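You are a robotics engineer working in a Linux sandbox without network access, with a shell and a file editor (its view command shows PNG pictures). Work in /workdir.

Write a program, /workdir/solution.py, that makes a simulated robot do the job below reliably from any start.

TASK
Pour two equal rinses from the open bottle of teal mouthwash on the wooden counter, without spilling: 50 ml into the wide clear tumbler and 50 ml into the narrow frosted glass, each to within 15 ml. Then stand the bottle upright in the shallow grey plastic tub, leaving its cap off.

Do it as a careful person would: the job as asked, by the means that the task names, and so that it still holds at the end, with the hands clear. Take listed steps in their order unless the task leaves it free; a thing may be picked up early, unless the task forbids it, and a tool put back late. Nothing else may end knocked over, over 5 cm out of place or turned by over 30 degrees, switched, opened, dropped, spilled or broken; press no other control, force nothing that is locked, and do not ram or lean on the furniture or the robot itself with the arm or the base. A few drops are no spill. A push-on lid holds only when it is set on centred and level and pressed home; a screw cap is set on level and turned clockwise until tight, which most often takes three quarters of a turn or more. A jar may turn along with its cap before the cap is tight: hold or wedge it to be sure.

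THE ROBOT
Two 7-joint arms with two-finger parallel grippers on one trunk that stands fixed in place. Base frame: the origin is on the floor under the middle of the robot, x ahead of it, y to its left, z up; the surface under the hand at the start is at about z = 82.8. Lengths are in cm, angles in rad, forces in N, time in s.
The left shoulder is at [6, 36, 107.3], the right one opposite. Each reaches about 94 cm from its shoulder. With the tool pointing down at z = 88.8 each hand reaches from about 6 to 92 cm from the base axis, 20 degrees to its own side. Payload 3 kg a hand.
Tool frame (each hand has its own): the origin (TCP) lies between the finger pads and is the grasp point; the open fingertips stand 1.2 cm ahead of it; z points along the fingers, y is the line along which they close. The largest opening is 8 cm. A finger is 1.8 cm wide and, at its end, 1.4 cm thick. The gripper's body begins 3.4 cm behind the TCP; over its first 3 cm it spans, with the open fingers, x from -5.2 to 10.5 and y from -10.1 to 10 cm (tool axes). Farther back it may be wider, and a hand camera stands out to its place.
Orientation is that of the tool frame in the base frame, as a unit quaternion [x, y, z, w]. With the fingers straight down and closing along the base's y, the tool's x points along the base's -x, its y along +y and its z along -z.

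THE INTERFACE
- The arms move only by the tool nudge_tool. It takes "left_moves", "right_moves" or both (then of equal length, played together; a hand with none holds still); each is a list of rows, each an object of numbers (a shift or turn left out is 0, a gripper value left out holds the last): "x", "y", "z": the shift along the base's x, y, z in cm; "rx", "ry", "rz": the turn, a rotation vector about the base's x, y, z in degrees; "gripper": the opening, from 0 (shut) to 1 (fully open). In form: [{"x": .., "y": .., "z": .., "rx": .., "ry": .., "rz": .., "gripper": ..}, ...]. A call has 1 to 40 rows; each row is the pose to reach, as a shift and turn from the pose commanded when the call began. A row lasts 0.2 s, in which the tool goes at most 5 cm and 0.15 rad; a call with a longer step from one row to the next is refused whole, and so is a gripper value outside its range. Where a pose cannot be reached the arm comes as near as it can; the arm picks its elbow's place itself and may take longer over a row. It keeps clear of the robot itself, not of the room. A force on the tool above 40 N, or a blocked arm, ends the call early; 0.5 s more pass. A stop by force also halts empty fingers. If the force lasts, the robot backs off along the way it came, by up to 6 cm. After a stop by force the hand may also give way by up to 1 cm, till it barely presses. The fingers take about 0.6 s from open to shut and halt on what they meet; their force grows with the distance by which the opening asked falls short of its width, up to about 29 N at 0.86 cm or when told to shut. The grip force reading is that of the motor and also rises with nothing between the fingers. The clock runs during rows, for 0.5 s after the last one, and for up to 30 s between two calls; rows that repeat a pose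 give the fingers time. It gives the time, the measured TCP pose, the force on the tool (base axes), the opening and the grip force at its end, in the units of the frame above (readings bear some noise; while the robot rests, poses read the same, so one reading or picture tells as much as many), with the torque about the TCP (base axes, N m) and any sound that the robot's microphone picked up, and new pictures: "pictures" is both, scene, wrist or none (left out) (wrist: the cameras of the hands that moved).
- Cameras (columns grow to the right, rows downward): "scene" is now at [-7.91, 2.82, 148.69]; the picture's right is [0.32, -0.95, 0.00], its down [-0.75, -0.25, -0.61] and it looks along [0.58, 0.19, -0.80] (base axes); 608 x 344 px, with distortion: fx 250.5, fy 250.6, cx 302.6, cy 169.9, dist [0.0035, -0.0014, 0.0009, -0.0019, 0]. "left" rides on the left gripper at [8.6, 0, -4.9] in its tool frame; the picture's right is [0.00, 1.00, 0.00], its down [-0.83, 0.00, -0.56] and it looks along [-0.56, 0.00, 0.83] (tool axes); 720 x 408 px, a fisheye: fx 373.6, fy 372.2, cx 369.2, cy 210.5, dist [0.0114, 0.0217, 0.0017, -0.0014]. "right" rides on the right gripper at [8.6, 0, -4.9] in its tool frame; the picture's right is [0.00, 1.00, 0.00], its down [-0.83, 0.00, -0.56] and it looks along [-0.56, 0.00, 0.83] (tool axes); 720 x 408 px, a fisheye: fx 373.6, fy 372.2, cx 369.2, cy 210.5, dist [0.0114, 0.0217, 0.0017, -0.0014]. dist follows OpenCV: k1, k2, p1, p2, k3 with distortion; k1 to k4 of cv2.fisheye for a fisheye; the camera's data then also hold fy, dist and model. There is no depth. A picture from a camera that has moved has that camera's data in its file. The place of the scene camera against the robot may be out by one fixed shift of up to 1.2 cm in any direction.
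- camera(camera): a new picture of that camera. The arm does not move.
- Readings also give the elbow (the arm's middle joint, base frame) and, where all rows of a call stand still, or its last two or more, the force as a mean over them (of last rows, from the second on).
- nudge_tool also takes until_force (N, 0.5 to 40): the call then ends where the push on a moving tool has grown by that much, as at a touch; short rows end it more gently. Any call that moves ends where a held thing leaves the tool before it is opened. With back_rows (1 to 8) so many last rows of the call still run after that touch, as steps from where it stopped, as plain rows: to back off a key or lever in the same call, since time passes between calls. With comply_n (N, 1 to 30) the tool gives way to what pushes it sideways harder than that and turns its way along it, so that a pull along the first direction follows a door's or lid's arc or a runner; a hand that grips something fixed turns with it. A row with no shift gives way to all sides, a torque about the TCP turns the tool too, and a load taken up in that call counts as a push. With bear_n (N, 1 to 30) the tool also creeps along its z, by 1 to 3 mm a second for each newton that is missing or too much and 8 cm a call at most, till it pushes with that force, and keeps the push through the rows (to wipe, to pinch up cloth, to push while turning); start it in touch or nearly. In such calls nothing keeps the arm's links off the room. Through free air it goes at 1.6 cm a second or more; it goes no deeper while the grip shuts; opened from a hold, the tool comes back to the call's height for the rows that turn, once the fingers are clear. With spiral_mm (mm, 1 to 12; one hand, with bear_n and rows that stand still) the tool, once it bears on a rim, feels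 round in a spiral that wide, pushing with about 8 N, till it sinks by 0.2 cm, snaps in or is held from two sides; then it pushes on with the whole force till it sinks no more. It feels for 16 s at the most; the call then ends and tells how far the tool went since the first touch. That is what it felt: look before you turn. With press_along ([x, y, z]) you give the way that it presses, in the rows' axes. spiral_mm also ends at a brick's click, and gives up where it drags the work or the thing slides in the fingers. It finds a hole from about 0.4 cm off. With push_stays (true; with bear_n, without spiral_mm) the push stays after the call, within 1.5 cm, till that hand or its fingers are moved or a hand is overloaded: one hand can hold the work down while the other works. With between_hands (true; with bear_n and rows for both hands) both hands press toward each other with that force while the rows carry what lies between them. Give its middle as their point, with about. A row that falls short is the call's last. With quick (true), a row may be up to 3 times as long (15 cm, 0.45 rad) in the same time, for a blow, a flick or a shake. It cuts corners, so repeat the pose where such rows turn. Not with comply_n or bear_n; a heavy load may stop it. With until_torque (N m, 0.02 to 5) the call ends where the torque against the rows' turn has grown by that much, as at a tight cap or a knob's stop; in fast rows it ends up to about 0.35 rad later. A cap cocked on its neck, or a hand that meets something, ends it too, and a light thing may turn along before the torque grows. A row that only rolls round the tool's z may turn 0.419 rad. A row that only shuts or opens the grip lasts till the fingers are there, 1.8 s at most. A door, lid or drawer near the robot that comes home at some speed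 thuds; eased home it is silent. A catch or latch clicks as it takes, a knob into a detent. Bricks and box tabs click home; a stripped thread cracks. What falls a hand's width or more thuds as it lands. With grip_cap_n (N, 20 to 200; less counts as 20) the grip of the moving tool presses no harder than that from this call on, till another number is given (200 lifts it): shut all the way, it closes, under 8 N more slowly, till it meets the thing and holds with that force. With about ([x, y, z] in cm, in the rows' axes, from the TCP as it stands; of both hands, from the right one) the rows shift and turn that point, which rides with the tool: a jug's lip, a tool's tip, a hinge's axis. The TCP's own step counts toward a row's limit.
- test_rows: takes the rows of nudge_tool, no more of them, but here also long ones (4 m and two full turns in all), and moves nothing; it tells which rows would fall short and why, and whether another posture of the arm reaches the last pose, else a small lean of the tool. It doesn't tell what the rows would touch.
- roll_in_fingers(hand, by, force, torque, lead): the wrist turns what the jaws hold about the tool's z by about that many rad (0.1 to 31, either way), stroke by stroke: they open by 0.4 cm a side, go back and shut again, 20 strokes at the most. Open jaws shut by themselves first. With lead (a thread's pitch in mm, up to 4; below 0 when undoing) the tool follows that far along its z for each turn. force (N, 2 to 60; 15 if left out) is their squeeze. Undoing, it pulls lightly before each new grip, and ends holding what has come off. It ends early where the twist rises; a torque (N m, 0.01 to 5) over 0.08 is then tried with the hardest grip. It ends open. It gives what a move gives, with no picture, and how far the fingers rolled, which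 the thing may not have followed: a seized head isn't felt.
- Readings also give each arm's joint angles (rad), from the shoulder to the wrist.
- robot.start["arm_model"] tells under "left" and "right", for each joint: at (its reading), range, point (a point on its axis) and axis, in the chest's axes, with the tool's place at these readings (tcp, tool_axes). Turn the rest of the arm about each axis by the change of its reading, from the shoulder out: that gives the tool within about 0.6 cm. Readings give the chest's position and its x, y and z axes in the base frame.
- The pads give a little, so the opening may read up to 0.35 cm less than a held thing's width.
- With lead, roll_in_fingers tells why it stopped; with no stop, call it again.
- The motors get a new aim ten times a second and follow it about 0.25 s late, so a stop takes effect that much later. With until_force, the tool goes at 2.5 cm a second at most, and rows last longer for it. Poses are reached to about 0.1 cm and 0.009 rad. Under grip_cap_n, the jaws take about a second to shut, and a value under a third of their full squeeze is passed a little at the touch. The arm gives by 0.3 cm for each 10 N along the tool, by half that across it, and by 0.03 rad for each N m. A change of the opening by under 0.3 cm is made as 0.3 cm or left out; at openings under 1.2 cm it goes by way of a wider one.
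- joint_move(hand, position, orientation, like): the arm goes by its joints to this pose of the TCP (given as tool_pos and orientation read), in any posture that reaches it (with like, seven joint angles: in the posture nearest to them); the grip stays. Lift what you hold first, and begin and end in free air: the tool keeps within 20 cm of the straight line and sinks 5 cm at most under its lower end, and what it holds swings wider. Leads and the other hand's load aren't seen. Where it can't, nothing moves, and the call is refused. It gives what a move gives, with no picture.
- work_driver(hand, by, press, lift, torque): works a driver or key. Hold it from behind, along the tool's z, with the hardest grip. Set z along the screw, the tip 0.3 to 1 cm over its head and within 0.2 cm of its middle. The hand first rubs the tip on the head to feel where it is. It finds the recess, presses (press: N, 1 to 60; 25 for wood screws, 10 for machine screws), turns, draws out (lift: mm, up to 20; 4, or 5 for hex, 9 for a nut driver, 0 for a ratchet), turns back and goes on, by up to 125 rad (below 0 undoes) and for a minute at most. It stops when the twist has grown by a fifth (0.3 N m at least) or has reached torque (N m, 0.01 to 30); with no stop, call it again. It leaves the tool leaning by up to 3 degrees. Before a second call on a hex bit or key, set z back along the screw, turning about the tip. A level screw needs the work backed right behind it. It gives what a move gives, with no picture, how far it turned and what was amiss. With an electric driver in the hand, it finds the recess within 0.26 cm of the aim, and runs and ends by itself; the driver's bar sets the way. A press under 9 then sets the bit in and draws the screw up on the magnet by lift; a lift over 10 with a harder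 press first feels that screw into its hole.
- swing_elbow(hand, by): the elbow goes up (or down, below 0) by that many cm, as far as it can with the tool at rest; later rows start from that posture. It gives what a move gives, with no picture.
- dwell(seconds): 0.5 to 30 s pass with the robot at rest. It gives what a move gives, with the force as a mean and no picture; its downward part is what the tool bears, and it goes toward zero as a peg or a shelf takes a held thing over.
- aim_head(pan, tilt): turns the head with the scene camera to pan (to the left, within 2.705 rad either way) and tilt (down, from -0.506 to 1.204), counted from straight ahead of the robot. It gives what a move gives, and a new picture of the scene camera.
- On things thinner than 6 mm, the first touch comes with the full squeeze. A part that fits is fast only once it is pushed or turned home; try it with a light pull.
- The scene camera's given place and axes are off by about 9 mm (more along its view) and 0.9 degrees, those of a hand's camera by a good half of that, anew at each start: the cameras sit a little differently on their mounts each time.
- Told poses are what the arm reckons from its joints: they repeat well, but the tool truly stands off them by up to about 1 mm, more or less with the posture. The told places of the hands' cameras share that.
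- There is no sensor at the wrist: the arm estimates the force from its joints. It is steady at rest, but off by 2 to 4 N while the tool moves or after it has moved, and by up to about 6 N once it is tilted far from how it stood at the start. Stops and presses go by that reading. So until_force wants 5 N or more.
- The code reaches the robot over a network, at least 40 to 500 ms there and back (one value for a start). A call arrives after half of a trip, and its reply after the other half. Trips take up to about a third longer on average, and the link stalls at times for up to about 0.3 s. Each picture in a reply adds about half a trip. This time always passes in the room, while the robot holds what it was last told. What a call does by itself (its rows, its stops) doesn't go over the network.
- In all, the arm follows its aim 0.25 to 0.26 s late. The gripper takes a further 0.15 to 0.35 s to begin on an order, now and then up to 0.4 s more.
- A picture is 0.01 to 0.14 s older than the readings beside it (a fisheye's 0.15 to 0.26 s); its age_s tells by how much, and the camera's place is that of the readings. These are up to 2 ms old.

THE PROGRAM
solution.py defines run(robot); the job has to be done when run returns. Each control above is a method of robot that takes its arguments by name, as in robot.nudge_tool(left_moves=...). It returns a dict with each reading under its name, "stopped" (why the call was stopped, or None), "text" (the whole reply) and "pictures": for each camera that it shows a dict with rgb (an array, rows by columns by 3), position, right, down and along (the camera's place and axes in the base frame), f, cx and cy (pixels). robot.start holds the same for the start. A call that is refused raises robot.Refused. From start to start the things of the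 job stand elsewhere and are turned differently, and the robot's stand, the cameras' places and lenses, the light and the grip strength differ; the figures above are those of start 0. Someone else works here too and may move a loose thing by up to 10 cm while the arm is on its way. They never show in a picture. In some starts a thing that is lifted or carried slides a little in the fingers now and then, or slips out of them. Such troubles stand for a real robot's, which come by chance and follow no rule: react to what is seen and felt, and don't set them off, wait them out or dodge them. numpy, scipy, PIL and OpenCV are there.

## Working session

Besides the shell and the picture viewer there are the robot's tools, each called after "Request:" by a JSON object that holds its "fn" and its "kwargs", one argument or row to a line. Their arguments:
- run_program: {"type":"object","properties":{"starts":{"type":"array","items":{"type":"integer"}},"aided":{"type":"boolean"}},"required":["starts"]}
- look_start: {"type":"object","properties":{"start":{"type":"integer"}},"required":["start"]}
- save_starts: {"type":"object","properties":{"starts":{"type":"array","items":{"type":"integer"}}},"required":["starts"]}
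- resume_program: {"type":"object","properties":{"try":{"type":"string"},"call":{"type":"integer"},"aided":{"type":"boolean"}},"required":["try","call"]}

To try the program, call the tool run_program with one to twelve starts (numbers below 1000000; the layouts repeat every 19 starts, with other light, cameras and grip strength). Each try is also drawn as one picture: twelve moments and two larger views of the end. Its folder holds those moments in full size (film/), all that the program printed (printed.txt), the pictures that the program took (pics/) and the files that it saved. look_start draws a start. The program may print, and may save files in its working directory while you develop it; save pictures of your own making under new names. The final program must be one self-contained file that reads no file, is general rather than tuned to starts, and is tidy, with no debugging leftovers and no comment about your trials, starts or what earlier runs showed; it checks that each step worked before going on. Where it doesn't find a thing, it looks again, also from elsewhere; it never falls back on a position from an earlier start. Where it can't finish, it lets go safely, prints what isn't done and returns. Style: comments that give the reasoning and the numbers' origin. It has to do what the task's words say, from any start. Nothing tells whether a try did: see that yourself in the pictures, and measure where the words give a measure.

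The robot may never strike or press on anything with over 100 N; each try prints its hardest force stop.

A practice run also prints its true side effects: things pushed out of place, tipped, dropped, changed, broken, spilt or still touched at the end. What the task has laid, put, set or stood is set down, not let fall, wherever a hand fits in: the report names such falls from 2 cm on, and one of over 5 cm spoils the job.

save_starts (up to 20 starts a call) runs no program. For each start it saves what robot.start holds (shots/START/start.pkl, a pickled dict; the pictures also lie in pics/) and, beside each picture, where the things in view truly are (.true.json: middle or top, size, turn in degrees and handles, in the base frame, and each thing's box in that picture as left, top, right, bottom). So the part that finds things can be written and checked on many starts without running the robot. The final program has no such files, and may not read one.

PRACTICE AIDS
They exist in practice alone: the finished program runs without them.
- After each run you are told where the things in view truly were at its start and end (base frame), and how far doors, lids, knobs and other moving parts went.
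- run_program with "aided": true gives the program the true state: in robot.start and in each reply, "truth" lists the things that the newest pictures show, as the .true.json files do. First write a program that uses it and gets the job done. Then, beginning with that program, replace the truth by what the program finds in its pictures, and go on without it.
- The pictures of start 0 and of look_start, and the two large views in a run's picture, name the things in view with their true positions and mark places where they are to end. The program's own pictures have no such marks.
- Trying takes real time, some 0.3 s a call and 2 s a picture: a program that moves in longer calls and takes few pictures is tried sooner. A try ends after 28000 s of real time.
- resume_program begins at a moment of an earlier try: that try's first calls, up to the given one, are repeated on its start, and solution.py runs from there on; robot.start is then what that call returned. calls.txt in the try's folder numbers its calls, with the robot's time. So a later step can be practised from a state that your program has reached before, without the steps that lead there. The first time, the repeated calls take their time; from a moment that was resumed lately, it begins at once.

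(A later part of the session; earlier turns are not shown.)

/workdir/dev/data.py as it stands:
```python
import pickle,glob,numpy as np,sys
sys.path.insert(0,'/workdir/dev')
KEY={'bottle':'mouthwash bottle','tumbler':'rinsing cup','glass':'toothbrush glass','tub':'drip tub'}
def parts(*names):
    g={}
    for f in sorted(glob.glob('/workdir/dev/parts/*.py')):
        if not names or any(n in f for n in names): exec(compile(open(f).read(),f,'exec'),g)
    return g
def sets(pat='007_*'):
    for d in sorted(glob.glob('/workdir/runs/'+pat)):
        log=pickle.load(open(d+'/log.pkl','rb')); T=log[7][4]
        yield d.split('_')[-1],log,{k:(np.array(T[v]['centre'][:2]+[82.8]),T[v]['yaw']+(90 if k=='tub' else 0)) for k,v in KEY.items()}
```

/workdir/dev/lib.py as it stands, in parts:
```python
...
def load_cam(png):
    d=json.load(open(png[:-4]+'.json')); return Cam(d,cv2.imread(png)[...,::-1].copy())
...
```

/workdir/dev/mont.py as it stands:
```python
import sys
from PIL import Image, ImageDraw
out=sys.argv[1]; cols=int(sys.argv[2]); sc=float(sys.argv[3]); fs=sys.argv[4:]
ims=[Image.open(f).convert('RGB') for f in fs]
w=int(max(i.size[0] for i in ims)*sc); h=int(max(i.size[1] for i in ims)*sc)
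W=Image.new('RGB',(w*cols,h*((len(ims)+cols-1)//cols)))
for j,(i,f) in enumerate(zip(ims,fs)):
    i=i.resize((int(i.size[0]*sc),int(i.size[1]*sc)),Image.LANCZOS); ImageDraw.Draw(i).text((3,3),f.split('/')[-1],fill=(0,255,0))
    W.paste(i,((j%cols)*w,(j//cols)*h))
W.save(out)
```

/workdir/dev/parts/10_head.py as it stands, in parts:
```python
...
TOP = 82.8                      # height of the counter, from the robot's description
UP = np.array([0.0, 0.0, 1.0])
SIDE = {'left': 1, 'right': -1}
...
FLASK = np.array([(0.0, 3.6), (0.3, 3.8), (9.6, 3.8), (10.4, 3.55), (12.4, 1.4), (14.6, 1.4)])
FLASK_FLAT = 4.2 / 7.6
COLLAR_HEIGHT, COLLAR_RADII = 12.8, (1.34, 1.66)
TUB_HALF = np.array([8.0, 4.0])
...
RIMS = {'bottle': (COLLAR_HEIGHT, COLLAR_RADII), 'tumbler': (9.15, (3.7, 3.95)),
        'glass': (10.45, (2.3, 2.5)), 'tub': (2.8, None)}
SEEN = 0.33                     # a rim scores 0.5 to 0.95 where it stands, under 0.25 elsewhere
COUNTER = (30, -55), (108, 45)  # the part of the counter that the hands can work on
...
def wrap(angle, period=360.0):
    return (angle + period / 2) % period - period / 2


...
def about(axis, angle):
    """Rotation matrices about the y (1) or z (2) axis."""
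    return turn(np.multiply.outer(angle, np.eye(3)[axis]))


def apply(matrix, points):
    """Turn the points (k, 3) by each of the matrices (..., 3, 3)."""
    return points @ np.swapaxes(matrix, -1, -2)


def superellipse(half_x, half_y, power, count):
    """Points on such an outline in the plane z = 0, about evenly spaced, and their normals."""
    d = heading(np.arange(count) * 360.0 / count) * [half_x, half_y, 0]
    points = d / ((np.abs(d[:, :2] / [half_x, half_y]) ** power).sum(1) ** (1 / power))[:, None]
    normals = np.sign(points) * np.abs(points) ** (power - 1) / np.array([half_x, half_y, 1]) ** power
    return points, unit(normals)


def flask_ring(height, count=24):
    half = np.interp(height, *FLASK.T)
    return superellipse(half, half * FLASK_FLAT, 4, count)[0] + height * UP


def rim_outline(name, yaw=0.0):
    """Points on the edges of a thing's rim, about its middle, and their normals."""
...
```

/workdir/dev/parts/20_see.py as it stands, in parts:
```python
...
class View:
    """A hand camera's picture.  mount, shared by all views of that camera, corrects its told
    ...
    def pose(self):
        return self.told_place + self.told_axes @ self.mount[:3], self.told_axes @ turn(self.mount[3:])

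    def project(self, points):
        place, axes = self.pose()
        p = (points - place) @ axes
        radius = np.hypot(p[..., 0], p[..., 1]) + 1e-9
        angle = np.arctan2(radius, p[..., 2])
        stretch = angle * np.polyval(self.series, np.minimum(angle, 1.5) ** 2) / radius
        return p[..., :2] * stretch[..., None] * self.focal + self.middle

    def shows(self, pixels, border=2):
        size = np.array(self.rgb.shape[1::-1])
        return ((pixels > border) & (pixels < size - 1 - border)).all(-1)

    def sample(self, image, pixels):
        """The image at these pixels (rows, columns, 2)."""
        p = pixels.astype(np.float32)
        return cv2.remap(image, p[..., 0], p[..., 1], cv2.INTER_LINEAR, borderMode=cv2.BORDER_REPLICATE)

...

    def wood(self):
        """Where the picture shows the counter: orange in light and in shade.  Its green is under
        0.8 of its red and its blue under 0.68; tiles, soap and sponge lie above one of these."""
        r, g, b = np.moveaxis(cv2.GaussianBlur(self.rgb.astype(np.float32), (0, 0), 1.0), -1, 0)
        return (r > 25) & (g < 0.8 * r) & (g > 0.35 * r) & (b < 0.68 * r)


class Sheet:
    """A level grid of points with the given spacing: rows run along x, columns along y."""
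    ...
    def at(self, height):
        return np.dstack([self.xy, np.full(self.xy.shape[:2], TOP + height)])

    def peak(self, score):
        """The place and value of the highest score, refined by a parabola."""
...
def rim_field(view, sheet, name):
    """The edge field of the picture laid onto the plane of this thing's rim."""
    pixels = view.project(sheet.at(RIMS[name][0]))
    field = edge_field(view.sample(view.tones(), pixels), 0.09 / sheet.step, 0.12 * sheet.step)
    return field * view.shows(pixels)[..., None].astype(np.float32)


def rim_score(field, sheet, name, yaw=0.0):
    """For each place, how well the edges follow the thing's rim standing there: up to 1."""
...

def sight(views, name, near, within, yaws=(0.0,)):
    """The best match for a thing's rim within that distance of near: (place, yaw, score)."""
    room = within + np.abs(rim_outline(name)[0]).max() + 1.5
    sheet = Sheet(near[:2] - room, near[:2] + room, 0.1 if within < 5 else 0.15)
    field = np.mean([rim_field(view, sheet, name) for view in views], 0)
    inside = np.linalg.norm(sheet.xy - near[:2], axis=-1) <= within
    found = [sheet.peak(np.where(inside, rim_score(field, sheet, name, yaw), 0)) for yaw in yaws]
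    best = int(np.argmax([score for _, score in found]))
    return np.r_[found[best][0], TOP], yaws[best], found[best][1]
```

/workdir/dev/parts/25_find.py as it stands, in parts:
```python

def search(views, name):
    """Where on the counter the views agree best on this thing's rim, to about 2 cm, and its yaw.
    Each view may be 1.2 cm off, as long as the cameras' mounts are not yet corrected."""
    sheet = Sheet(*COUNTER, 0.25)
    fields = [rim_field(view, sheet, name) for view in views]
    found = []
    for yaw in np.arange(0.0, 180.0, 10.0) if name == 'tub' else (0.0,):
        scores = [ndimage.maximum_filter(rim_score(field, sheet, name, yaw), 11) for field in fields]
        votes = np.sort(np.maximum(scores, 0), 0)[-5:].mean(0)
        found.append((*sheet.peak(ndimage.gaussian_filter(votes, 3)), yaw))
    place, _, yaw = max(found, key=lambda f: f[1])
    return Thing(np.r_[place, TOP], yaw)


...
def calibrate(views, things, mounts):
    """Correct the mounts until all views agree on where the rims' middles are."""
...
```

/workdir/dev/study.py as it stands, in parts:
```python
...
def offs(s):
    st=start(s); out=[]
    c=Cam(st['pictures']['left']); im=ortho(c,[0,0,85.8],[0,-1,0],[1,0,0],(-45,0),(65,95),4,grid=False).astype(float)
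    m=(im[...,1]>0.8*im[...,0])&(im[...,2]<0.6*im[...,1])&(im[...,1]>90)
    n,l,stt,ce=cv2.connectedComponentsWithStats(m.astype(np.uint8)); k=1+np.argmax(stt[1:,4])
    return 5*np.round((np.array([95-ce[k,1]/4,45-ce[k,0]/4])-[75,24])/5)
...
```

```bash
cd /workdir/dev && python - <<'E'
p='parts/10_head.py'; s=open(p).read()
s=s.replace("COLLAR_HEIGHT, COLLAR_RADII = 12.8,","COLLAR_HEIGHT, COLLAR_RADII = 12.55,").replace("(10.45, (2.3, 2.5)), 'tub': (2.8, None)","(10.5, (2.3, 2.5)), 'tub': (2.5, None)")
open(p,'w').write(s)
p='parts/20_see.py'; s=open(p).read()
i=s.index("def sight(")
s=s[:i]+'''def sight(views, name, near, within, yaws=(0.0,)):
    """The best match for a thing's rim within that distance of near: (place, yaw, score)."""
    room = within + np.abs(rim_outline(name)[0]).max() + 2
    sheet = Sheet(near[:2] - room, near[:2] + room, 0.1)
    field = np.mean([rim_field(view, sheet, name) for view in views], 0)
    inside = np.linalg.norm(sheet.xy - near[:2], axis=-1) <= within
    scores = [rim_score(field, sheet, name, yaw) * inside for yaw in yaws]
    best = int(np.argmax([score.max() for score in scores]))
    # A blurred rim scores well over a patch of 0.5 cm; the rim stands in the middle of that.
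    smooth = ndimage.gaussian_filter(rim_score(field, sheet, name, yaws[best]), 3)
    close = np.linalg.norm(sheet.xy - sheet.peak(scores[best])[0], axis=-1) < 0.6
    return np.r_[sheet.peak(np.where(close, smooth, 0))[0], TOP], yaws[best], float(scores[best].max())
'''
open(p,'w').write(s)
p='parts/25_find.py'; s=open(p).read()
s=s.replace('''def search(views, name):
    """Where on the counter the views agree best on this thing's rim, to about 2 cm, and its yaw.
    Each view may be 1.2 cm off, as long as the cameras' mounts are not yet corrected."""''','''def search(views, name, slack):
    """Where on the counter the views agree best on this thing's rim, if each is off by slack."""''')
s=s.replace('''        scores = [ndimage.maximum_filter(rim_score(field, sheet, name, yaw), 11) for field in fields]
        votes = np.sort(np.maximum(scores, 0), 0)[-5:].mean(0)
        found.append((*sheet.peak(ndimage.gaussian_filter(votes, 3)), yaw))
''','''        scores = [ndimage.maximum_filter(rim_score(field, sheet, name, yaw), 1 + 2 * round(slack / sheet.step))
                  for field in fields]
        # Fingers and other things hide a rim in some views, so only the five best ones count.
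        votes = np.sort(np.maximum(scores, 0), 0)[-5:].mean(0)
        found.append((*sheet.peak(ndimage.gaussian_filter(votes, 0.6 * slack / sheet.step)), yaw))
''')
open(p,'w').write(s)
E
cat > t2.py <<'E'
from data import *
globals().update(parts())
import time
out={}
for s,log,T in sets():
    t0=time.time()
    m={h:np.zeros(6) for h in SIDE}; V=[View(l[2],m[l[1]]) for l in log[:8]]; line=s
    for slack in(1.2,.3):
        th={n:search(V,n,slack) for n in RIMS}
        line+=' rough '+' '.join(f'{np.linalg.norm(th[n].place-T[n][0]):.1f}' for n in RIMS)
        calibrate(V,th,m)
    line+=' fine '+' '.join(f'{np.linalg.norm(th[n].place-T[n][0]):.2f}|{sight(V,n,th[n].place,.5,(th[n].yaw,))[2]:.2f}' for n in RIMS)+f' yaw {wrap(th["tub"].yaw-T["tub"][1],180):.1f} t {time.time()-t0:.1f}'
    print(line); out[s]=(m,{n:tuple(t) for n,t in th.items()})
    if s=='start28':
        sh=Sheet(*COUNTER,.25); F=[rim_field(v,sh,'glass') for v in V]; S=np.sort(np.maximum([ndimage.maximum_filter(rim_score(f,sh,'glass'),3) for f in F],0),0)[-5:].mean(0)
        im=V[6].sample(V[6].rgb,V[6].project(sh.at(10.5))); cv2.imwrite('/tmp/a.png',cv2.resize(np.hstack([im[...,::-1],np.dstack([S*400]*3).clip(0,255).astype(np.uint8)]),None,fx=1.5,fy=1.5))
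pickle.dump(out,open('/tmp/cal.pkl','wb'))
E
python t2.py
```

```text
start19 rough 0.4 0.7 0.6 0.3 rough 0.0 0.1 0.1 0.1 fine 0.08|0.72 0.22|0.62 0.17|0.51 0.10|0.87 yaw 0.0 t 9.2
start20 rough 0.9 0.4 0.5 0.7 rough 0.3 0.0 0.1 0.1 fine 0.24|0.35 0.12|0.77 0.03|0.67 0.10|0.78 yaw 1.0 t 10.0
start21 rough 0.5 0.4 0.2 0.2 rough 0.2 0.3 0.3 0.1 fine 0.13|0.68 0.28|0.51 0.25|0.34 0.07|0.80 yaw 0.0 t 9.0
start22 rough 0.2 0.1 0.2 0.4 rough 0.2 0.1 0.2 0.4 fine 0.18|0.86 0.04|0.83 0.13|0.69 0.30|0.71 yaw 0.0 t 9.5
start23 rough 0.5 0.8 0.2 0.7 rough 0.2 0.3 0.4 0.2 fine 0.21|0.83 0.12|0.72 0.36|0.60 0.16|0.79 yaw -1.0 t 8.8
start24 rough 0.4 0.2 0.3 0.4 rough 0.2 0.2 0.1 0.1 fine 0.15|0.42 0.03|0.83 0.03|0.56 0.12|0.84 yaw 1.0 t 9.2
start25 rough 0.1 0.4 0.4 0.4 rough 0.1 0.1 0.2 0.3 fine 0.08|0.75 0.10|0.80 0.12|0.66 0.28|0.83 yaw 0.0 t 9.0
start26 rough 0.4 0.8 0.5 0.5 rough 0.2 0.2 0.1 0.2 fine 0.17|0.78 0.29|0.60 0.15|0.60 0.16|0.79 yaw 1.0 t 10.4
start27 rough 0.6 0.2 0.2 0.5 rough 0.1 0.2 0.1 0.1 fine 0.12|0.45 0.03|0.83 0.08|0.54 0.05|0.78 yaw 1.0 t 9.8
start28 rough 0.8 0.5 16.6 0.4 rough 0.1 0.2 16.9 0.3 fine 0.26|0.43 0.04|0.78 16.96|0.29 0.24|0.87 yaw 0.0 t 9.9
```

View /tmp/a.png

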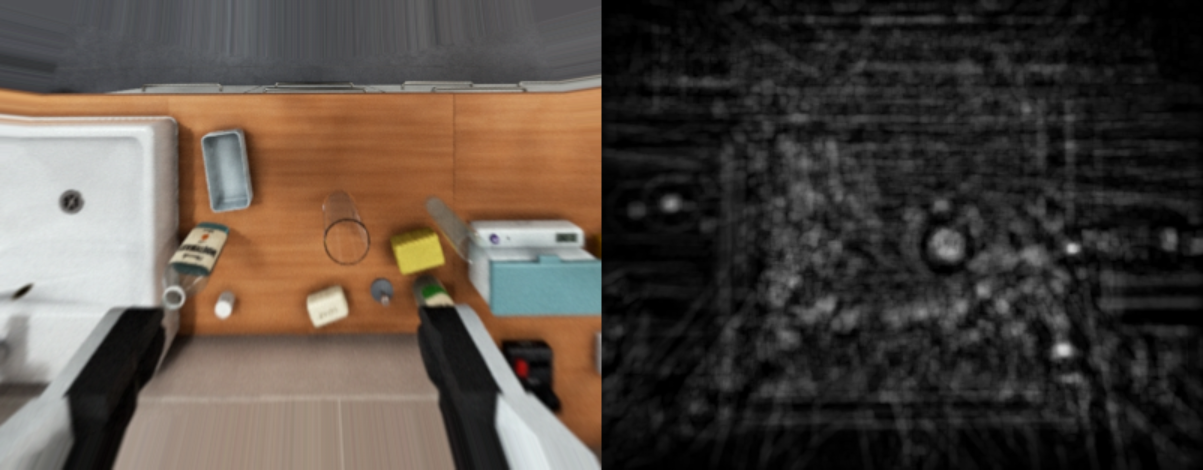

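```bash
cd /workdir/dev && cat > t5.py <<'E'
from data import *
globals().update(parts())
cal=pickle.load(open('/tmp/cal.pkl','rb')); rows=[]
for s,log,T in sets():
    m=cal[s][0]; V=[View(l[2],m[l[1]]) for l in log[:9]]; row=[];row2=[]
    B=T['bottle'][0]+6*UP
    for v in [V[i] for i in(0,1,3,7,8)]:
        c=v.project(B); r=9*373/np.linalg.norm(v.pose()[0]-B)
        g=np.stack(np.meshgrid(np.linspace(-r,r,140),np.linspace(-r,r,140)),-1)+c
        im=v.sample(v.rgb,g); f=im.astype(float); t=(f[...,1]-f[...,0])/(f[...,1]+f[...,0]+20)
        row+=[im,cv2.applyColorMap(np.clip(t*500+128,0,255).astype(np.uint8),cv2.COLORMAP_JET)[...,::-1]]
    rows.append(np.hstack(row))
cv2.imwrite('/tmp/a.png',np.vstack(rows)[...,::-1])
E
python t5.py
```

```text
(no output)
```

View /tmp/a.png

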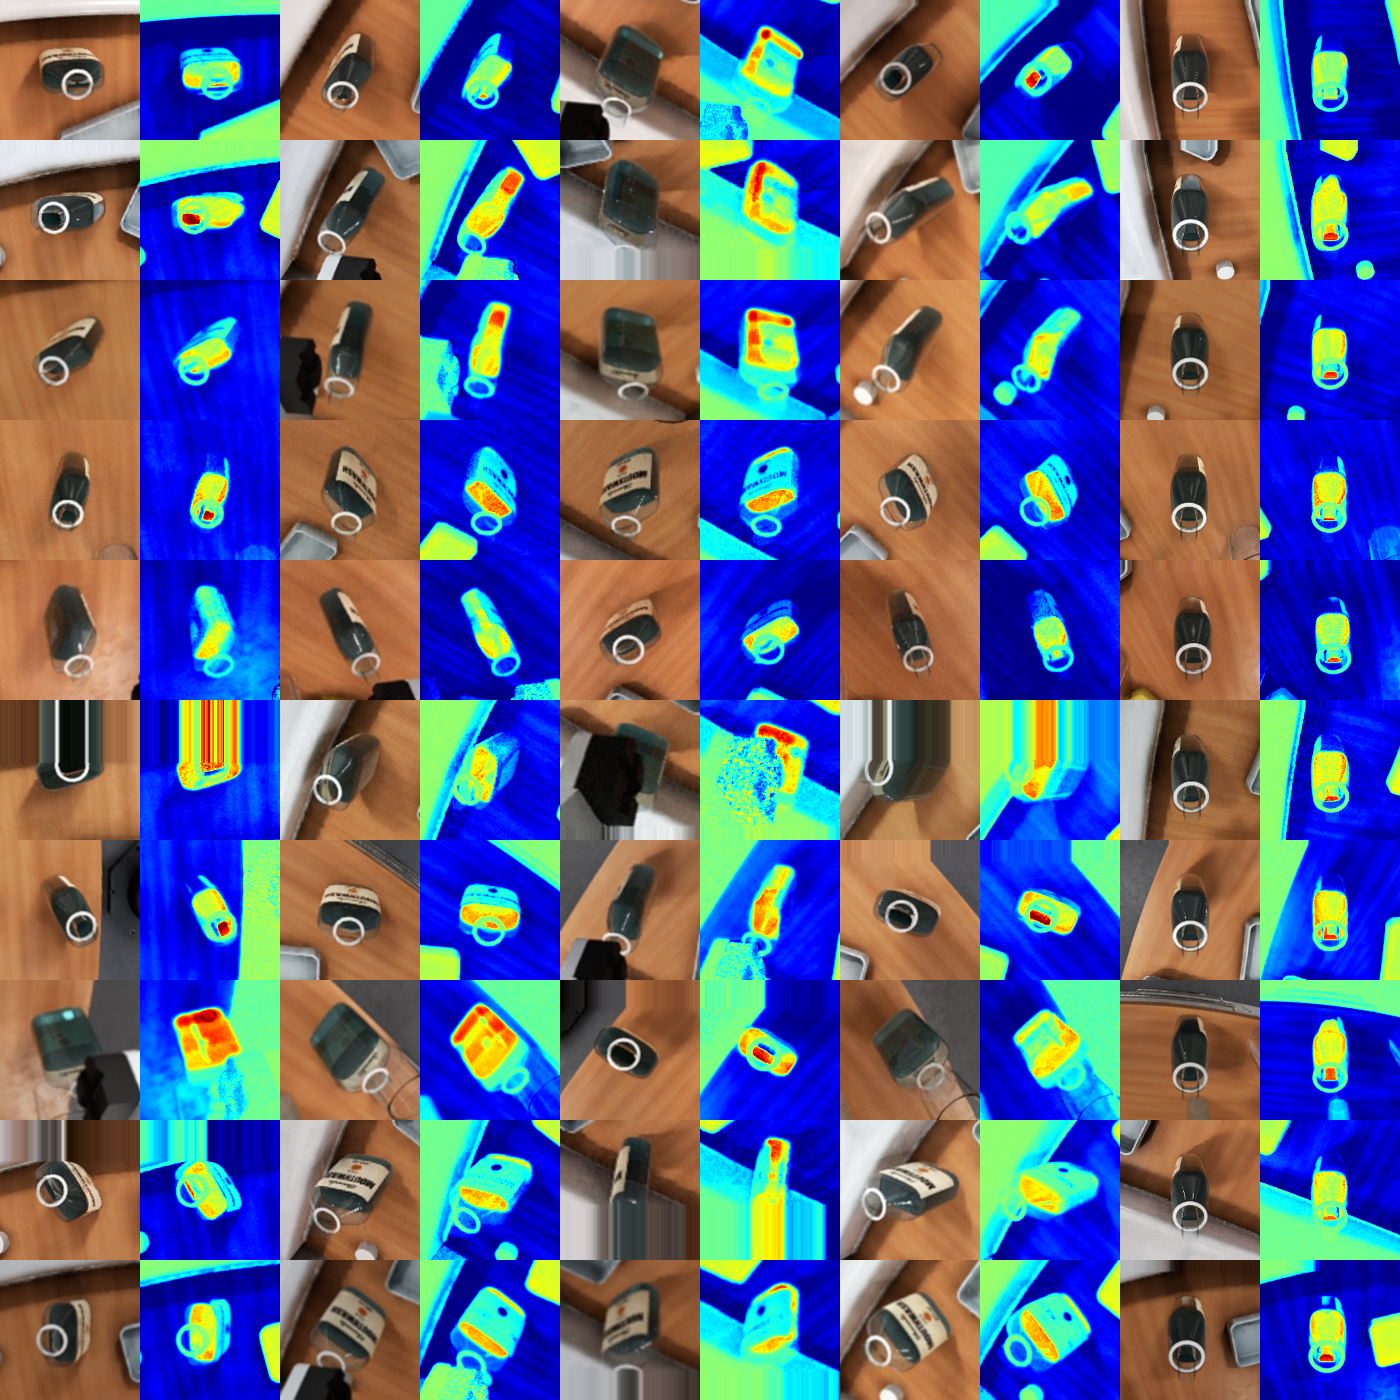

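```bash
cd /workdir/dev && python - <<'E'
p='parts/20_see.py'; s=open(p).read()
s=s.replace('''    def wood(self):''','''    def tealness(self):
        """By what share green exceeds red: about 0.15 on mouthwash, 0 on grey, -0.2 on wood."""
        r, g, _ = np.moveaxis(self.rgb.astype(np.float32), -1, 0)
        return (g - r) / (g + r + 20)

    def covered(self, row_sums, points):
        """The sum of an image inside the outline of the convex body with these corners, to a
        fraction of a pixel.  row_sums is the image summed up along its rows (Green's theorem)."""
        hull = cv2.convexHull(self.project(points).astype(np.float32))[:, 0]
        steps = np.roll(hull, -1, 0) - hull
        parts = (np.arange(24) + 0.5) / 24
        path = hull[:, None] + steps[:, None] * parts[:, None] - [0.5, 0]
        sums = ndimage.map_coordinates(row_sums, [path[..., 1], path[..., 0]], order=1, mode='nearest')
        return float(sums.mean(1) @ steps[:, 1])

    def wood(self):''')
open(p,'w').write(s)
E
cat >> parts/25_find.py <<'E'


def read_bottle(views, place):
    """The yaw of the standing bottle's wide side and the level in it.  The surface of the
    mouthwash looks dark teal from everywhere; the walls under it may show the label or wood."""
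    evidence = []
    for view in views:
        if view.shows(view.project(flask_ring(8.0) + place)).all():
            teal = np.clip((view.tealness() - 0.03) / 0.04, -1, 1)
            teal[view.rgb[..., 1] > 115] = -1
            weight = np.linalg.norm(view.pose()[0] - place)
            evidence.append((view, weight, np.maximum(teal, 0).cumsum(1), np.minimum(teal, 0).cumsum(1)))

    def misfit(x):
        surface = apply(about(2, x[0]), superellipse(*FLASK_INSIDE, 4, 24)[0]) + place + x[1] * UP
        body = np.vstack([surface, surface - x[1] * UP])
        return -sum(weight * (view.covered(plus, body) + 0.7 * view.covered(minus, surface))
                    for view, weight, plus, minus in evidence)

    best = min(itertools.product(np.arange(0.0, 180.0, 12.0), (4.5, 6.5, 8.5)), key=misfit)
    simplex = np.array(best) + [(0, 0), (6, 0), (0, 1)]
    return optimize.minimize(misfit, best, method='Nelder-Mead',
                             options=dict(initial_simplex=simplex, xatol=0.03, fatol=np.inf)).x
E
sed -i 's|^FLASK_FLAT = 4.2 / 7.6|FLASK_FLAT = 4.2 / 7.6\nFLASK_INSIDE = 3.68, 1.98|' parts/10_head.py
cat > t5.py <<'E'
from data import *
globals().update(parts())
import time
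cal=pickle.load(open('/tmp/cal.pkl','rb')); rows=[]
for s,log,T in sets():
    m=cal[s][0]; V=[View(l[2],m[l[1]]) for l in log[:9]]; t0=time.time(); B=cal[s][1]['bottle'][0]
    r=[read_bottle(v,B) for v in(V[:8],V[:4],V[4:8],V[8:9])]
    print(s,' | '.join(f'{wrap(y-T["bottle"][1],180):5.1f} {h:.2f}' for y,h in r),round(time.time()-t0,1))
E
python t5.py
```

```text
start19  -0.9 7.22 |  -0.0 7.34 |   1.5 7.04 | -36.7 2.80 0.4
start20  -2.5 7.27 |  -2.3 7.28 |  -2.9 7.20 |   7.5 7.22 0.3
start21  -1.0 7.17 |  -2.0 7.20 |  -0.5 7.16 |  -1.3 6.96 0.3
start22   0.4 7.36 |   0.5 7.37 |   4.9 7.33 | -20.3 5.91 0.4
start23  -0.5 7.11 |  -0.5 7.11 |  -0.4 7.12 |  51.4 3.36 0.3
start24   3.8 7.35 |   4.9 7.49 |   4.2 7.32 |   1.3 7.48 0.2
start25  -0.6 7.22 |  -0.6 7.23 |  -0.7 7.22 |   0.1 7.38 0.3
start26   1.1 7.28 |   0.6 7.19 |   1.9 7.42 |  -8.4 6.49 0.3
start27   1.0 7.50 |   0.5 7.45 |   0.3 7.50 |  -0.2 7.63 0.2
start28   8.5 7.52 |   8.5 7.48 |  -1.1 7.58 |   2.5 7.62 0.3
```

```bash
cd /workdir/dev && cat > t5.py <<'E'
from data import *
globals().update(parts())
import time
def rb(views, place, white, wneg, free, lab):
    evidence = []
    for view in views:
        if view.shows(view.project(flask_ring(8.0) + place)).all():
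            t=view.tealness()
            teal = np.clip((t - 0.03) / 0.04, -1, 1)
            bright=view.rgb[..., 1] > 115
            teal[bright] = -1
            teal[bright&~view.wood()] = white
            plus=np.maximum(teal,0)
            if lab: plus=plus-lab*view.wood()
            weight = np.linalg.norm(view.pose()[0] - place)
            evidence.append((view, weight, plus.cumsum(1), np.minimum(teal, 0).cumsum(1)))
    def misfit(x):
        surface = apply(about(2, x[0]), superellipse(*FLASK_INSIDE, 4, 24)[0]) + place + x[1] * UP + (np.r_[x[2:],0] if len(x)>2 else 0)
        body = np.vstack([surface, surface - x[1] * UP])
        return -sum(weight * (view.covered(plus, body) + wneg * view.covered(minus, surface))
                    for view, weight, plus, minus in evidence)
    best = min(itertools.product(np.arange(0.0, 180.0, 12.0), (4.5, 6.5, 8.5)), key=misfit)
    best=np.r_[best,0,0] if free else np.array(best)
    simplex = best + np.vstack([np.zeros(4),np.diag([6,1,.2,.2])])[:len(best)+1,:len(best)]
    return optimize.minimize(misfit, best, method='Nelder-Mead', options=dict(initial_simplex=simplex, xatol=0.03, fatol=np.inf)).x[:2]
cal=pickle.load(open('/tmp/cal.pkl','rb')); D=list(sets())
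for a in((-1,.7,0,0),(-.3,.7,0,0),(0,.7,0,0),(-.3,.7,1,0),(-.3,1.5,1,0),(-.3,.7,1,.2),(0,1,1,.2),(0,1,0,.2)):
  E=[];L=[]
  for s,log,T in D:
    m=cal[s][0]; V=[View(l[2],m[l[1]]) for l in log[:9]]; B=cal[s][1]['bottle'][0]
    r=[rb(v,B,*a) for v in(V[:8],V[:4],V[4:8],V[8:9])]
    E.append([wrap(y-T["bottle"][1],180) for y,h in r]); L.append([h for y,h in r])
  E=np.abs(E); L=np.array(L)
  print(a,'yaw mean',E.mean(0).round(1),'max',E.max(0).round(1),'lev spread',np.abs(L-L[:,:1]).max(0).round(2),L[:,0].round(2))
E
python t5.py
```

```text
(-1, 0.7, 0, 0) yaw mean [ 2.   2.   1.8 13. ] max [ 8.5  8.5  4.9 51.4] lev spread [0.   0.14 0.18 4.42] [7.22 7.27 7.17 7.36 7.11 7.35 7.22 7.28 7.5  7.52]
(-0.3, 0.7, 0, 0) yaw mean [1.8 1.1 3.1 7.8] max [ 5.1  2.5  9.3 36. ] lev spread [0.  0.2 0.2 3.5] [7.23 7.4  7.2  7.24 7.11 7.51 7.22 7.28 7.33 7.27]
(0, 0.7, 0, 0) yaw mean [2.5 1.4 5.5 7.1] max [ 7.1  3.  12.8 36.2] lev spread [0.   0.89 1.96 3.33] [7.25 7.4  8.12 7.19 7.09 9.66 7.22 7.27 7.29 7.21]
(-0.3, 0.7, 1, 0) yaw mean [ 1.2  1.2  2.1 21.8] max [ 3.7  2.6  4.7 75.8] lev spread [  0.     0.16   0.68 153.65] [7.25 7.29 7.12 7.2  7.07 7.04 7.26 7.26 6.97 7.3 ]
(-0.3, 1.5, 1, 0) yaw mean [ 1.   1.   2.4 18.5] max [ 2.2  2.   5.2 60.2] lev spread [0.0000e+00 2.2000e-01 7.9000e-01 4.5037e+02] [7.21 7.22 7.08 7.18 7.01 6.93 7.24 7.21 6.9  7.28]
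(-0.3, 0.7, 1, 0.2) yaw mean [ 1.9  2.   4.2 16.3] max [ 4.3  5.5 11.7 68.7] lev spread [ 0.    0.15  0.64 45.61] [7.3  7.13 7.04 7.19 6.97 6.99 7.23 7.26 6.79 7.1 ]
(0, 1, 1, 0.2) yaw mean [ 1.8  1.5  6.5 19.7] max [ 3.7  5.2 19.6 83.4] lev spread [ 0.    0.67  3.58 38.68] [7.79 7.22 7.76 7.15 6.98 7.25 7.25 7.23 6.85 7.2 ]
(0, 1, 0, 0.2) yaw mean [2.9 1.8 6.5 5.9] max [12.7  7.  13.1 31.2] lev spread [0.   0.82 1.82 3.54] [7.23 7.39 7.99 7.17 7.06 8.59 7.19 7.25 7.25 7.2 ]
```

```bash
cd /workdir/dev && python - <<'E'
p='parts/25_find.py'; s=open(p).read()
i=s.index("def read_bottle(")
s=s[:i]+'''def read_bottle(views, place):
    """The yaw of the standing bottle's wide side and the level in it.  The surface of the
    mouthwash looks dark teal from everywhere, but for where the white collar hides it; the
    walls under it may show the label or mirror the wood, so they count only where they are teal."""
    evidence = []
    for view in views:
        if view.shows(view.project(flask_ring(8.0) + place)).all():
            teal = np.clip((view.tealness() - 0.03) / 0.04, -1, 1)
            teal = np.where(view.rgb[..., 1] < 115, teal, np.where(view.wood(), -1, -0.3))
            weight = np.linalg.norm(view.pose()[0] - place)
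            evidence.append((view, weight, np.maximum(teal, 0).cumsum(1), np.minimum(teal, 0).cumsum(1)))

    def misfit(x):
        yaw, level, shift = x[0], np.clip(x[1], 1, 10), np.r_[np.clip(x[2:], -0.5, 0.5), 0]
        floor = apply(about(2, yaw), superellipse(*FLASK_INSIDE, 4, 24)[0]) + place + shift
        surface = floor + level * UP
        return -sum(weight * (view.covered(plus, np.vstack([floor, surface])) + 1.5 * view.covered(minus, surface))
                    for view, weight, plus, minus in evidence)

    rough = min(itertools.product(np.arange(0.0, 180.0, 12.0), (4.5, 6.5, 8.5), [0], [0]), key=misfit)
    yaw, level = descend(misfit, rough, (6, 1, 0.2, 0.2), 0.03)[:2]
    return yaw, float(np.clip(level, 1, 10))
'''
open(p,'w').write(s)
p='parts/10_head.py'; s=open(p).read()
s=s.replace('''def superellipse(''','''def descend(misfit, first, steps, fine):
    """The nearest minimum of a function that has no usable slope."""
    simplex = np.array(first, float) + np.vstack([np.zeros(len(steps)), np.diag(steps)])
    options = dict(initial_simplex=simplex, xatol=fine, fatol=np.inf)
    return optimize.minimize(misfit, simplex[0], method='Nelder-Mead', options=options).x


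def superellipse(''')
open(p,'w').write(s)
p='data.py'; s=open(p).read()
s+='''
def start_pics(s):
    from lib import load_cam
    d=glob.glob(f'/workdir/runs/007_{s}')[0]; out=[]
    for h in('left','right'):
        c=load_cam(f'{d}/pics/000_{h}.png'); out.append((h,dict(c.d,rgb=c.rgb)))
    return out
'''
open(p,'w').write(s)
E
cat > t6.py <<'E'
from data import *
globals().update(parts())
cal=pickle.load(open('/tmp/cal.pkl','rb')); ims=[]
for s,log,T in sets():
    m=cal[s][0]; V=[View(l[2],m[l[1]]) for l in log[:8]]+[View(p,m[h]) for h,p in start_pics(s)]
    sh=Sheet((30,-70),(110,60),.5); W=[v.wood().astype(np.float32) for v in V]
    H=np.arange(0,22.1,1)
    cnt=np.array([sum((v.sample(w,px:=v.project(sh.at(h)))>.99)&v.shows(px) for v,w in zip(V,W)) for h in H])
    free=cnt>=1; hm=np.where(free.any(0),H[free.argmax(0)],24)
    ims.append(np.hstack([cv2.applyColorMap((cnt[0]*25).astype(np.uint8),cv2.COLORMAP_HOT),cv2.applyColorMap((hm*10).astype(np.uint8),cv2.COLORMAP_JET)]))
cv2.imwrite('/tmp/a.png',cv2.resize(np.vstack([np.hstack(ims[i:i+2]) for i in range(0,10,2)]),None,fx=1.45,fy=1.45,interpolation=cv2.INTER_NEAREST))
E
python t6.py
```

```text
(no output)
```

View /tmp/a.png

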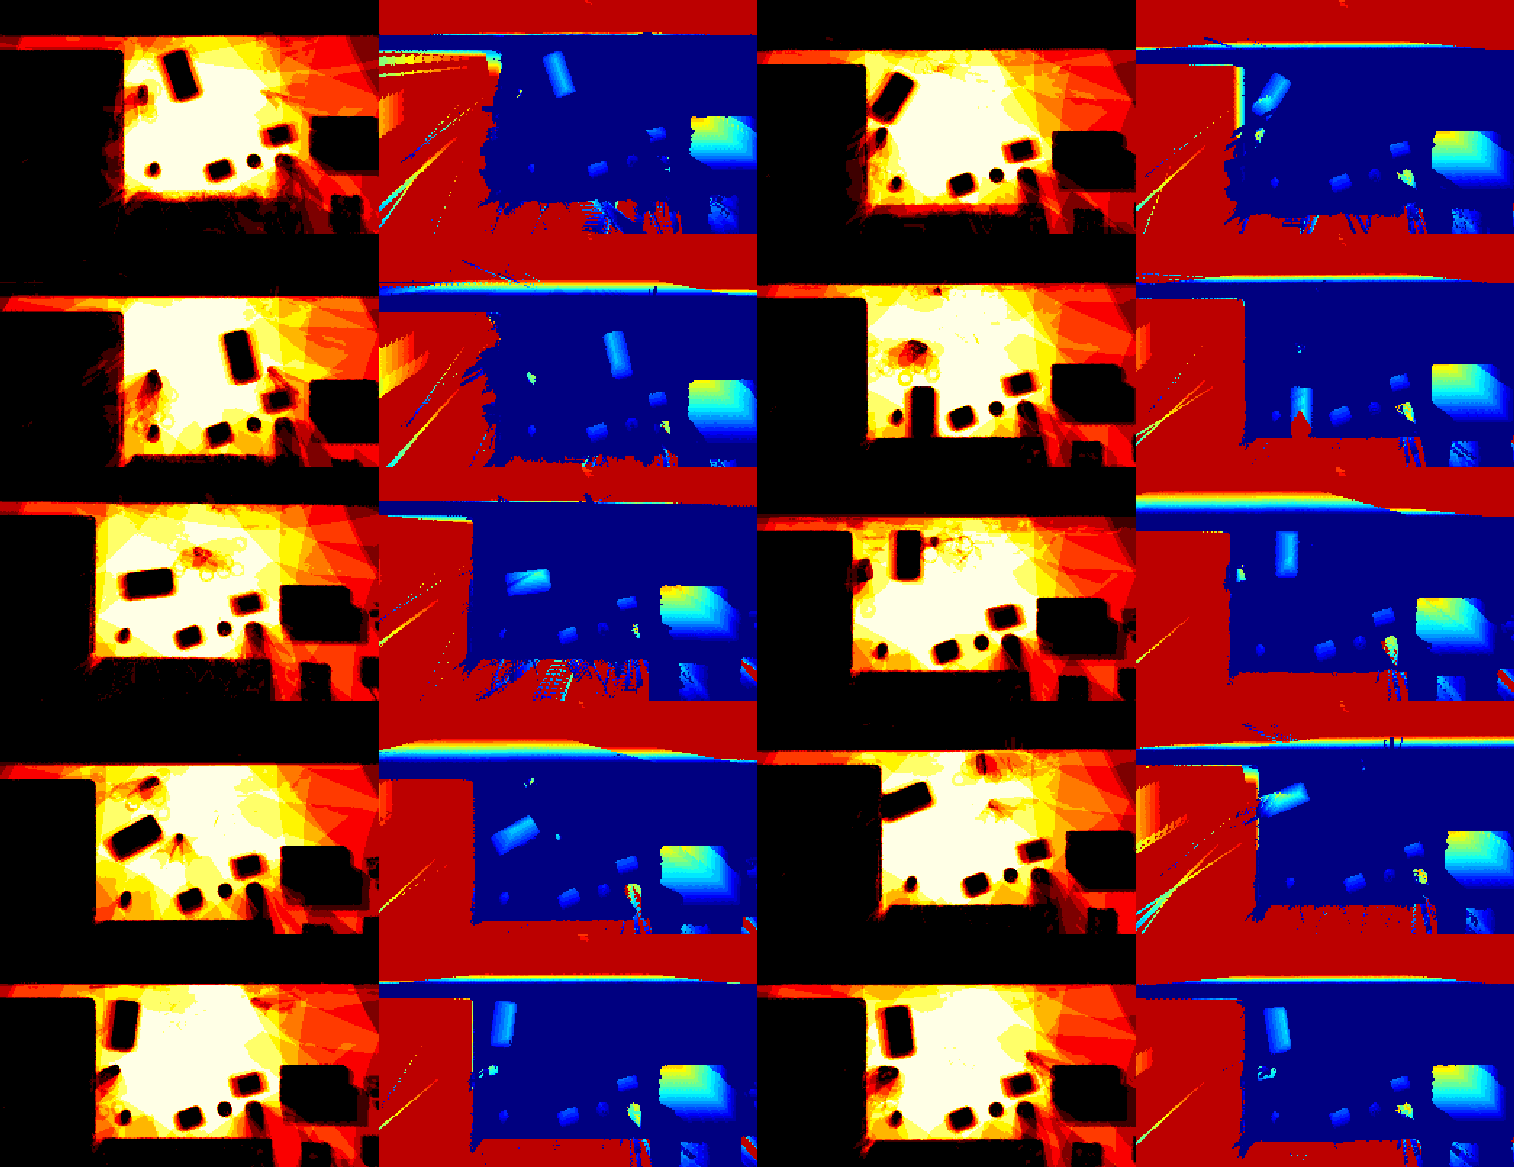

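```bash
cd /workdir/dev && cat > t6.py <<'E'
from data import *
globals().update(parts())
cal=pickle.load(open('/tmp/cal.pkl','rb')); ims=[]
def wood(self):
    r, g, b = np.moveaxis(cv2.GaussianBlur(self.rgb.astype(np.float32), (0, 0), 1.0), -1, 0) + 1
    green, blue = g / r, b / r
    orange = (r > 60) & (green < 0.8) & (blue < 0.6)
    g0,b0=np.median(green[orange]),np.median(blue[orange])
    return (r > 35) & (np.abs(green - g0) < 0.075) & (blue < b0 + 0.08)
for s,log,T in sets():
    m=cal[s][0]; V=[View(l[2],m[l[1]]) for l in log[:8]]+[View(p,m[h]) for h,p in start_pics(s)]
    sh=Sheet((30,-70),(110,60),.5); W=[wood(v).astype(np.float32) for v in V]
    H=np.arange(0,22.1,1)
    cnt=np.array([sum((v.sample(w,px:=v.project(sh.at(h)))>.99)&v.shows(px) for v,w in zip(V,W)) for h in H])
    free=cnt>=2; hm=np.where(free.any(0),H[free.argmax(0)],24)
    ims.append(np.hstack([cv2.applyColorMap((cnt[0]*25).astype(np.uint8),cv2.COLORMAP_HOT),cv2.applyColorMap((hm*10).astype(np.uint8),cv2.COLORMAP_JET)]))
cv2.imwrite('/tmp/a.png',cv2.resize(np.vstack([np.hstack(ims[i:i+2]) for i in range(0,10,2)]),None,fx=1.45,fy=1.45,interpolation=cv2.INTER_NEAREST))
E
python t6.py
```

```text
(no output)
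```

View /tmp/a.png

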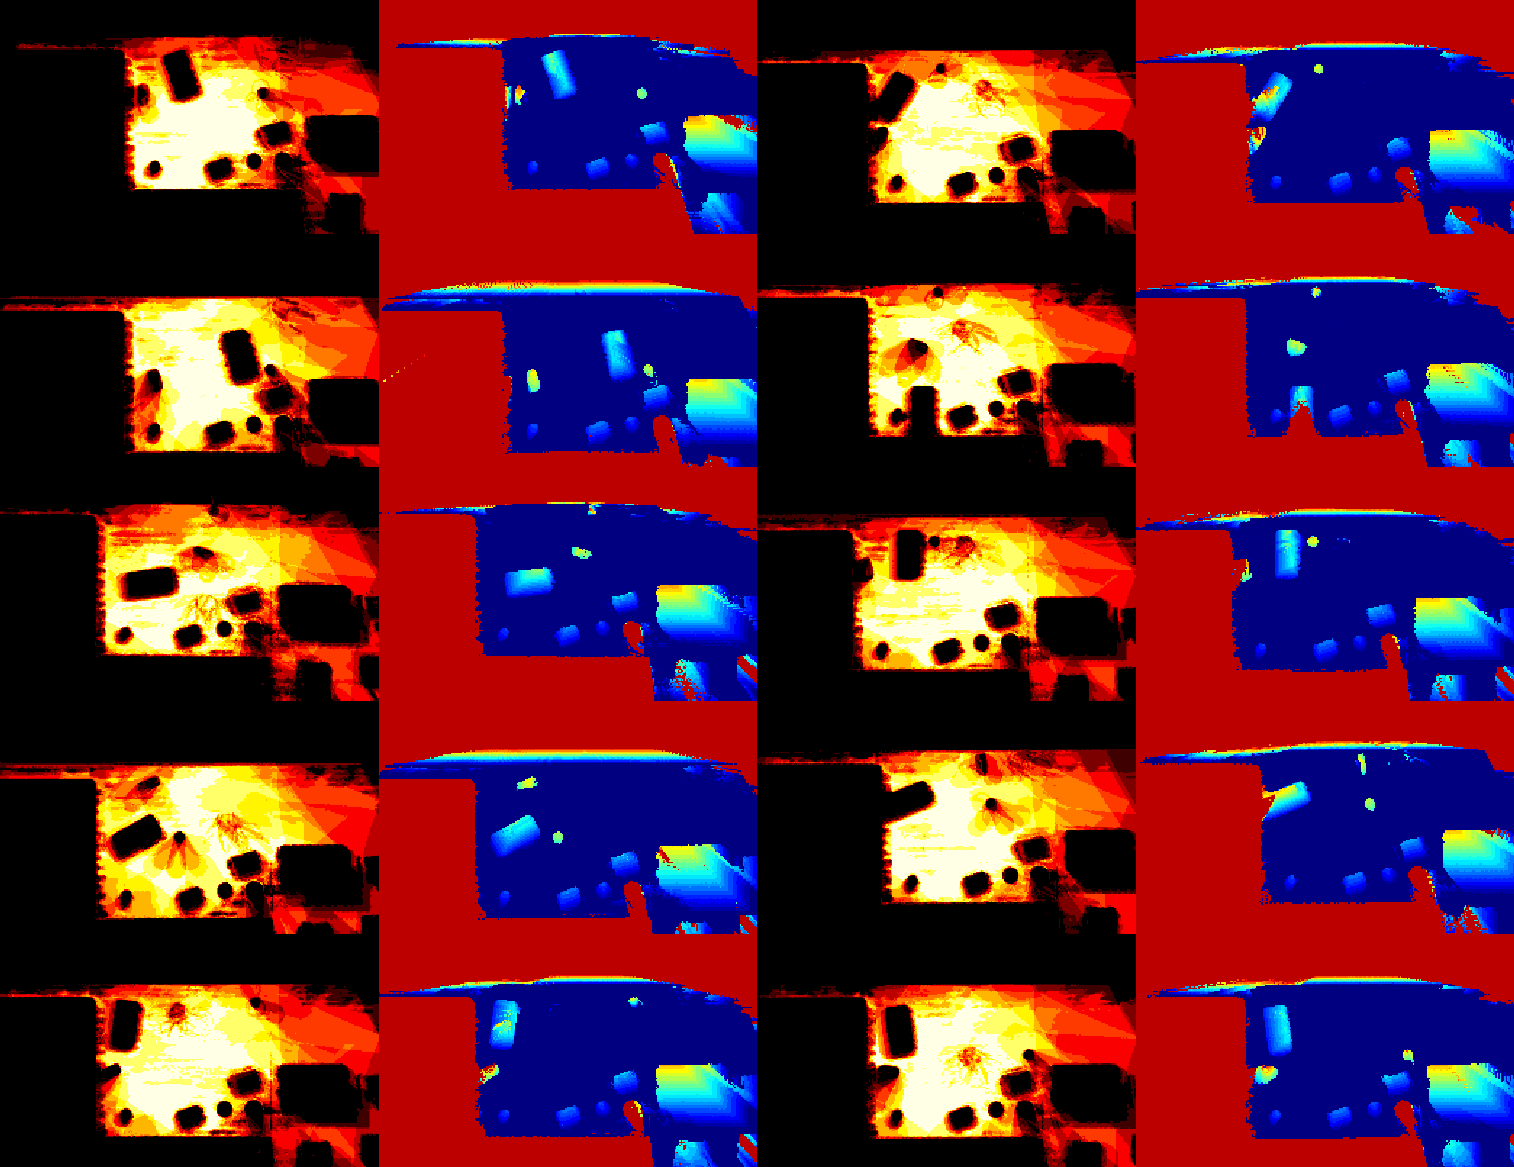

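```bash
cd /workdir/dev && cat > t6.py <<'E'
from data import *
globals().update(parts())
from study import offs
cal=pickle.load(open('/tmp/cal.pkl','rb')); ims=[]
def wood(self,tol):
    r, g, b = np.moveaxis(cv2.GaussianBlur(self.rgb.astype(np.float32), (0, 0), 1.0), -1, 0) + 1
    green, blue = g / r, b / r
    orange = (r > 60) & (green < 0.8) & (blue < 0.6)
    g0,b0=np.median(green[orange]),np.median(blue[orange])
    return (r > 20) & (np.abs(green - g0) < tol) & (blue < b0 + tol)
for s,log,T in sets():
    m=cal[s][0]; V=[View(l[2],m[l[1]]) for l in log[:8]]+[View(p,m[h]) for h,p in start_pics(s)]
    sh=Sheet((30,-70),(110,60),.25); o=offs(int(s[5:])%19); line=f'{s} {o}'
    for tol in(.08,.12,.16):
        cnt=sum((v.sample(wood(v,tol).astype(np.float32),px:=v.project(sh.at(0)))>.5)&v.shows(px) for v in V)
        X,Y=sh.xy[:,0,0],sh.xy[0,:,1]
        line+=f' | {tol}'
        for k in(2,3):
            rows=X[(cnt[:,(Y>-25)&(Y<10)]>=k).mean(1)>.4]; f,w=rows[0],rows[-1]
            cols=Y[(cnt[(X>f+8)&(X<w-3)]>=k).mean(0)>.4]
            line+=f' ({f-42-o[0]:5.2f} {w-94.5-o[0]:5.2f} {cols[0]+27.5-o[1]:5.2f})'
    print(line)
E
python t6.py; ls ../runs/002_start0/pics | head -30; python mont.py /tmp/a.png 2 1.1 ../start0/pics/000_scene.png ../runs/007_start19/film/$(ls ../runs/007_start19/film | tail -1)
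```

```text
start19 [-0. -0.] | 0.08 ( 0.25  0.50  0.00) ( 0.50  0.25  0.00) | 0.12 ( 0.25  0.50  0.00) ( 0.25  0.50  0.00) | 0.16 ( 0.00  0.75  0.00) ( 0.25  0.50  0.00)
start20 [ 5. -5.] | 0.08 ( 0.00  0.25  0.25) ( 0.25  0.25  0.25) | 0.12 (-0.25  0.50  0.00) ( 0.00  0.25  0.25) | 0.16 (-0.25  0.50  0.00) (-0.25  0.50  0.00)
start21 [10.  0.] | 0.08 (-0.75  0.50  0.00) (-0.50  0.50  0.00) | 0.12 (-0.75  0.75 -0.25) (-0.50  0.75  0.00) | 0.16 (-0.75  0.75 -0.25) (-0.50  0.75 -0.25)
start22 [ 5. -5.] | 0.08 ( 0.00  0.00  0.25) ( 0.50  0.00  0.25) | 0.12 ( 0.00  0.25  0.25) ( 0.25  0.00  0.25) | 0.16 ( 0.00  0.25  0.25) ( 0.25  0.25  0.25)
start23 [ -0. -10.] | 0.08 ( 0.50  0.50  0.25) ( 0.50  0.50  0.50) | 0.12 ( 0.25  0.50 -0.25) ( 0.50  0.50  0.25) | 0.16 ( 0.25  0.75 -0.25) ( 0.25  0.75  0.00)
start24 [  5. -10.] | 0.08 ( 0.00  0.50  0.25) ( 0.00  0.00  0.25) | 0.12 (-0.25  0.75  0.00) ( 0.00  0.25  0.25) | 0.16 (-0.25  0.75  0.00) ( 0.00  0.25  0.00)
start25 [ 10. -10.] | 0.08 (-0.50  0.25  0.25) ( 0.00  0.25  0.25) | 0.12 (-0.50  0.50  0.25) (-0.50  0.50  0.25) | 0.16 (-0.50  0.50  0.25) (-0.50  0.50  0.25)
start26 [5. 0.] | 0.08 ( 0.00  0.00  0.25) ( 0.00  0.00  0.50) | 0.12 (-0.25  0.25  0.25) ( 0.00  0.00  0.25) | 0.16 (-0.25  0.25  0.25) (-0.25  0.25  0.25)
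start27 [  5. -10.] | 0.08 ( 0.00  0.25  0.25) ( 0.25  0.00  0.25) | 0.12 (-0.25  0.25  0.25) ( 0.25  0.25  0.25) | 0.16 (-0.25  0.25  0.25) ( 0.00  0.25  0.25)
start28 [ 5. -5.] | 0.08 ( 0.25  0.75  0.00) ( 0.50  0.50  0.00) | 0.12 ( 0.25  0.75  0.00) ( 0.25  0.75  0.00) | 0.16 ( 0.25  0.75  0.00) ( 0.25  0.75  0.00)
000_left.json
000_left.png
000_right.json
000_right.png
000_scene.json
000_scene.png
002_left.json
002_left.png
004_left.json
004_left.png
010_left.json
010_left.png
012_left.json
012_left.png
014_left.json
014_left.png
017_left.json
017_left.png
020_left.json
020_left.png
025_right.json
025_right.png
029_right.json
029_right.png
```

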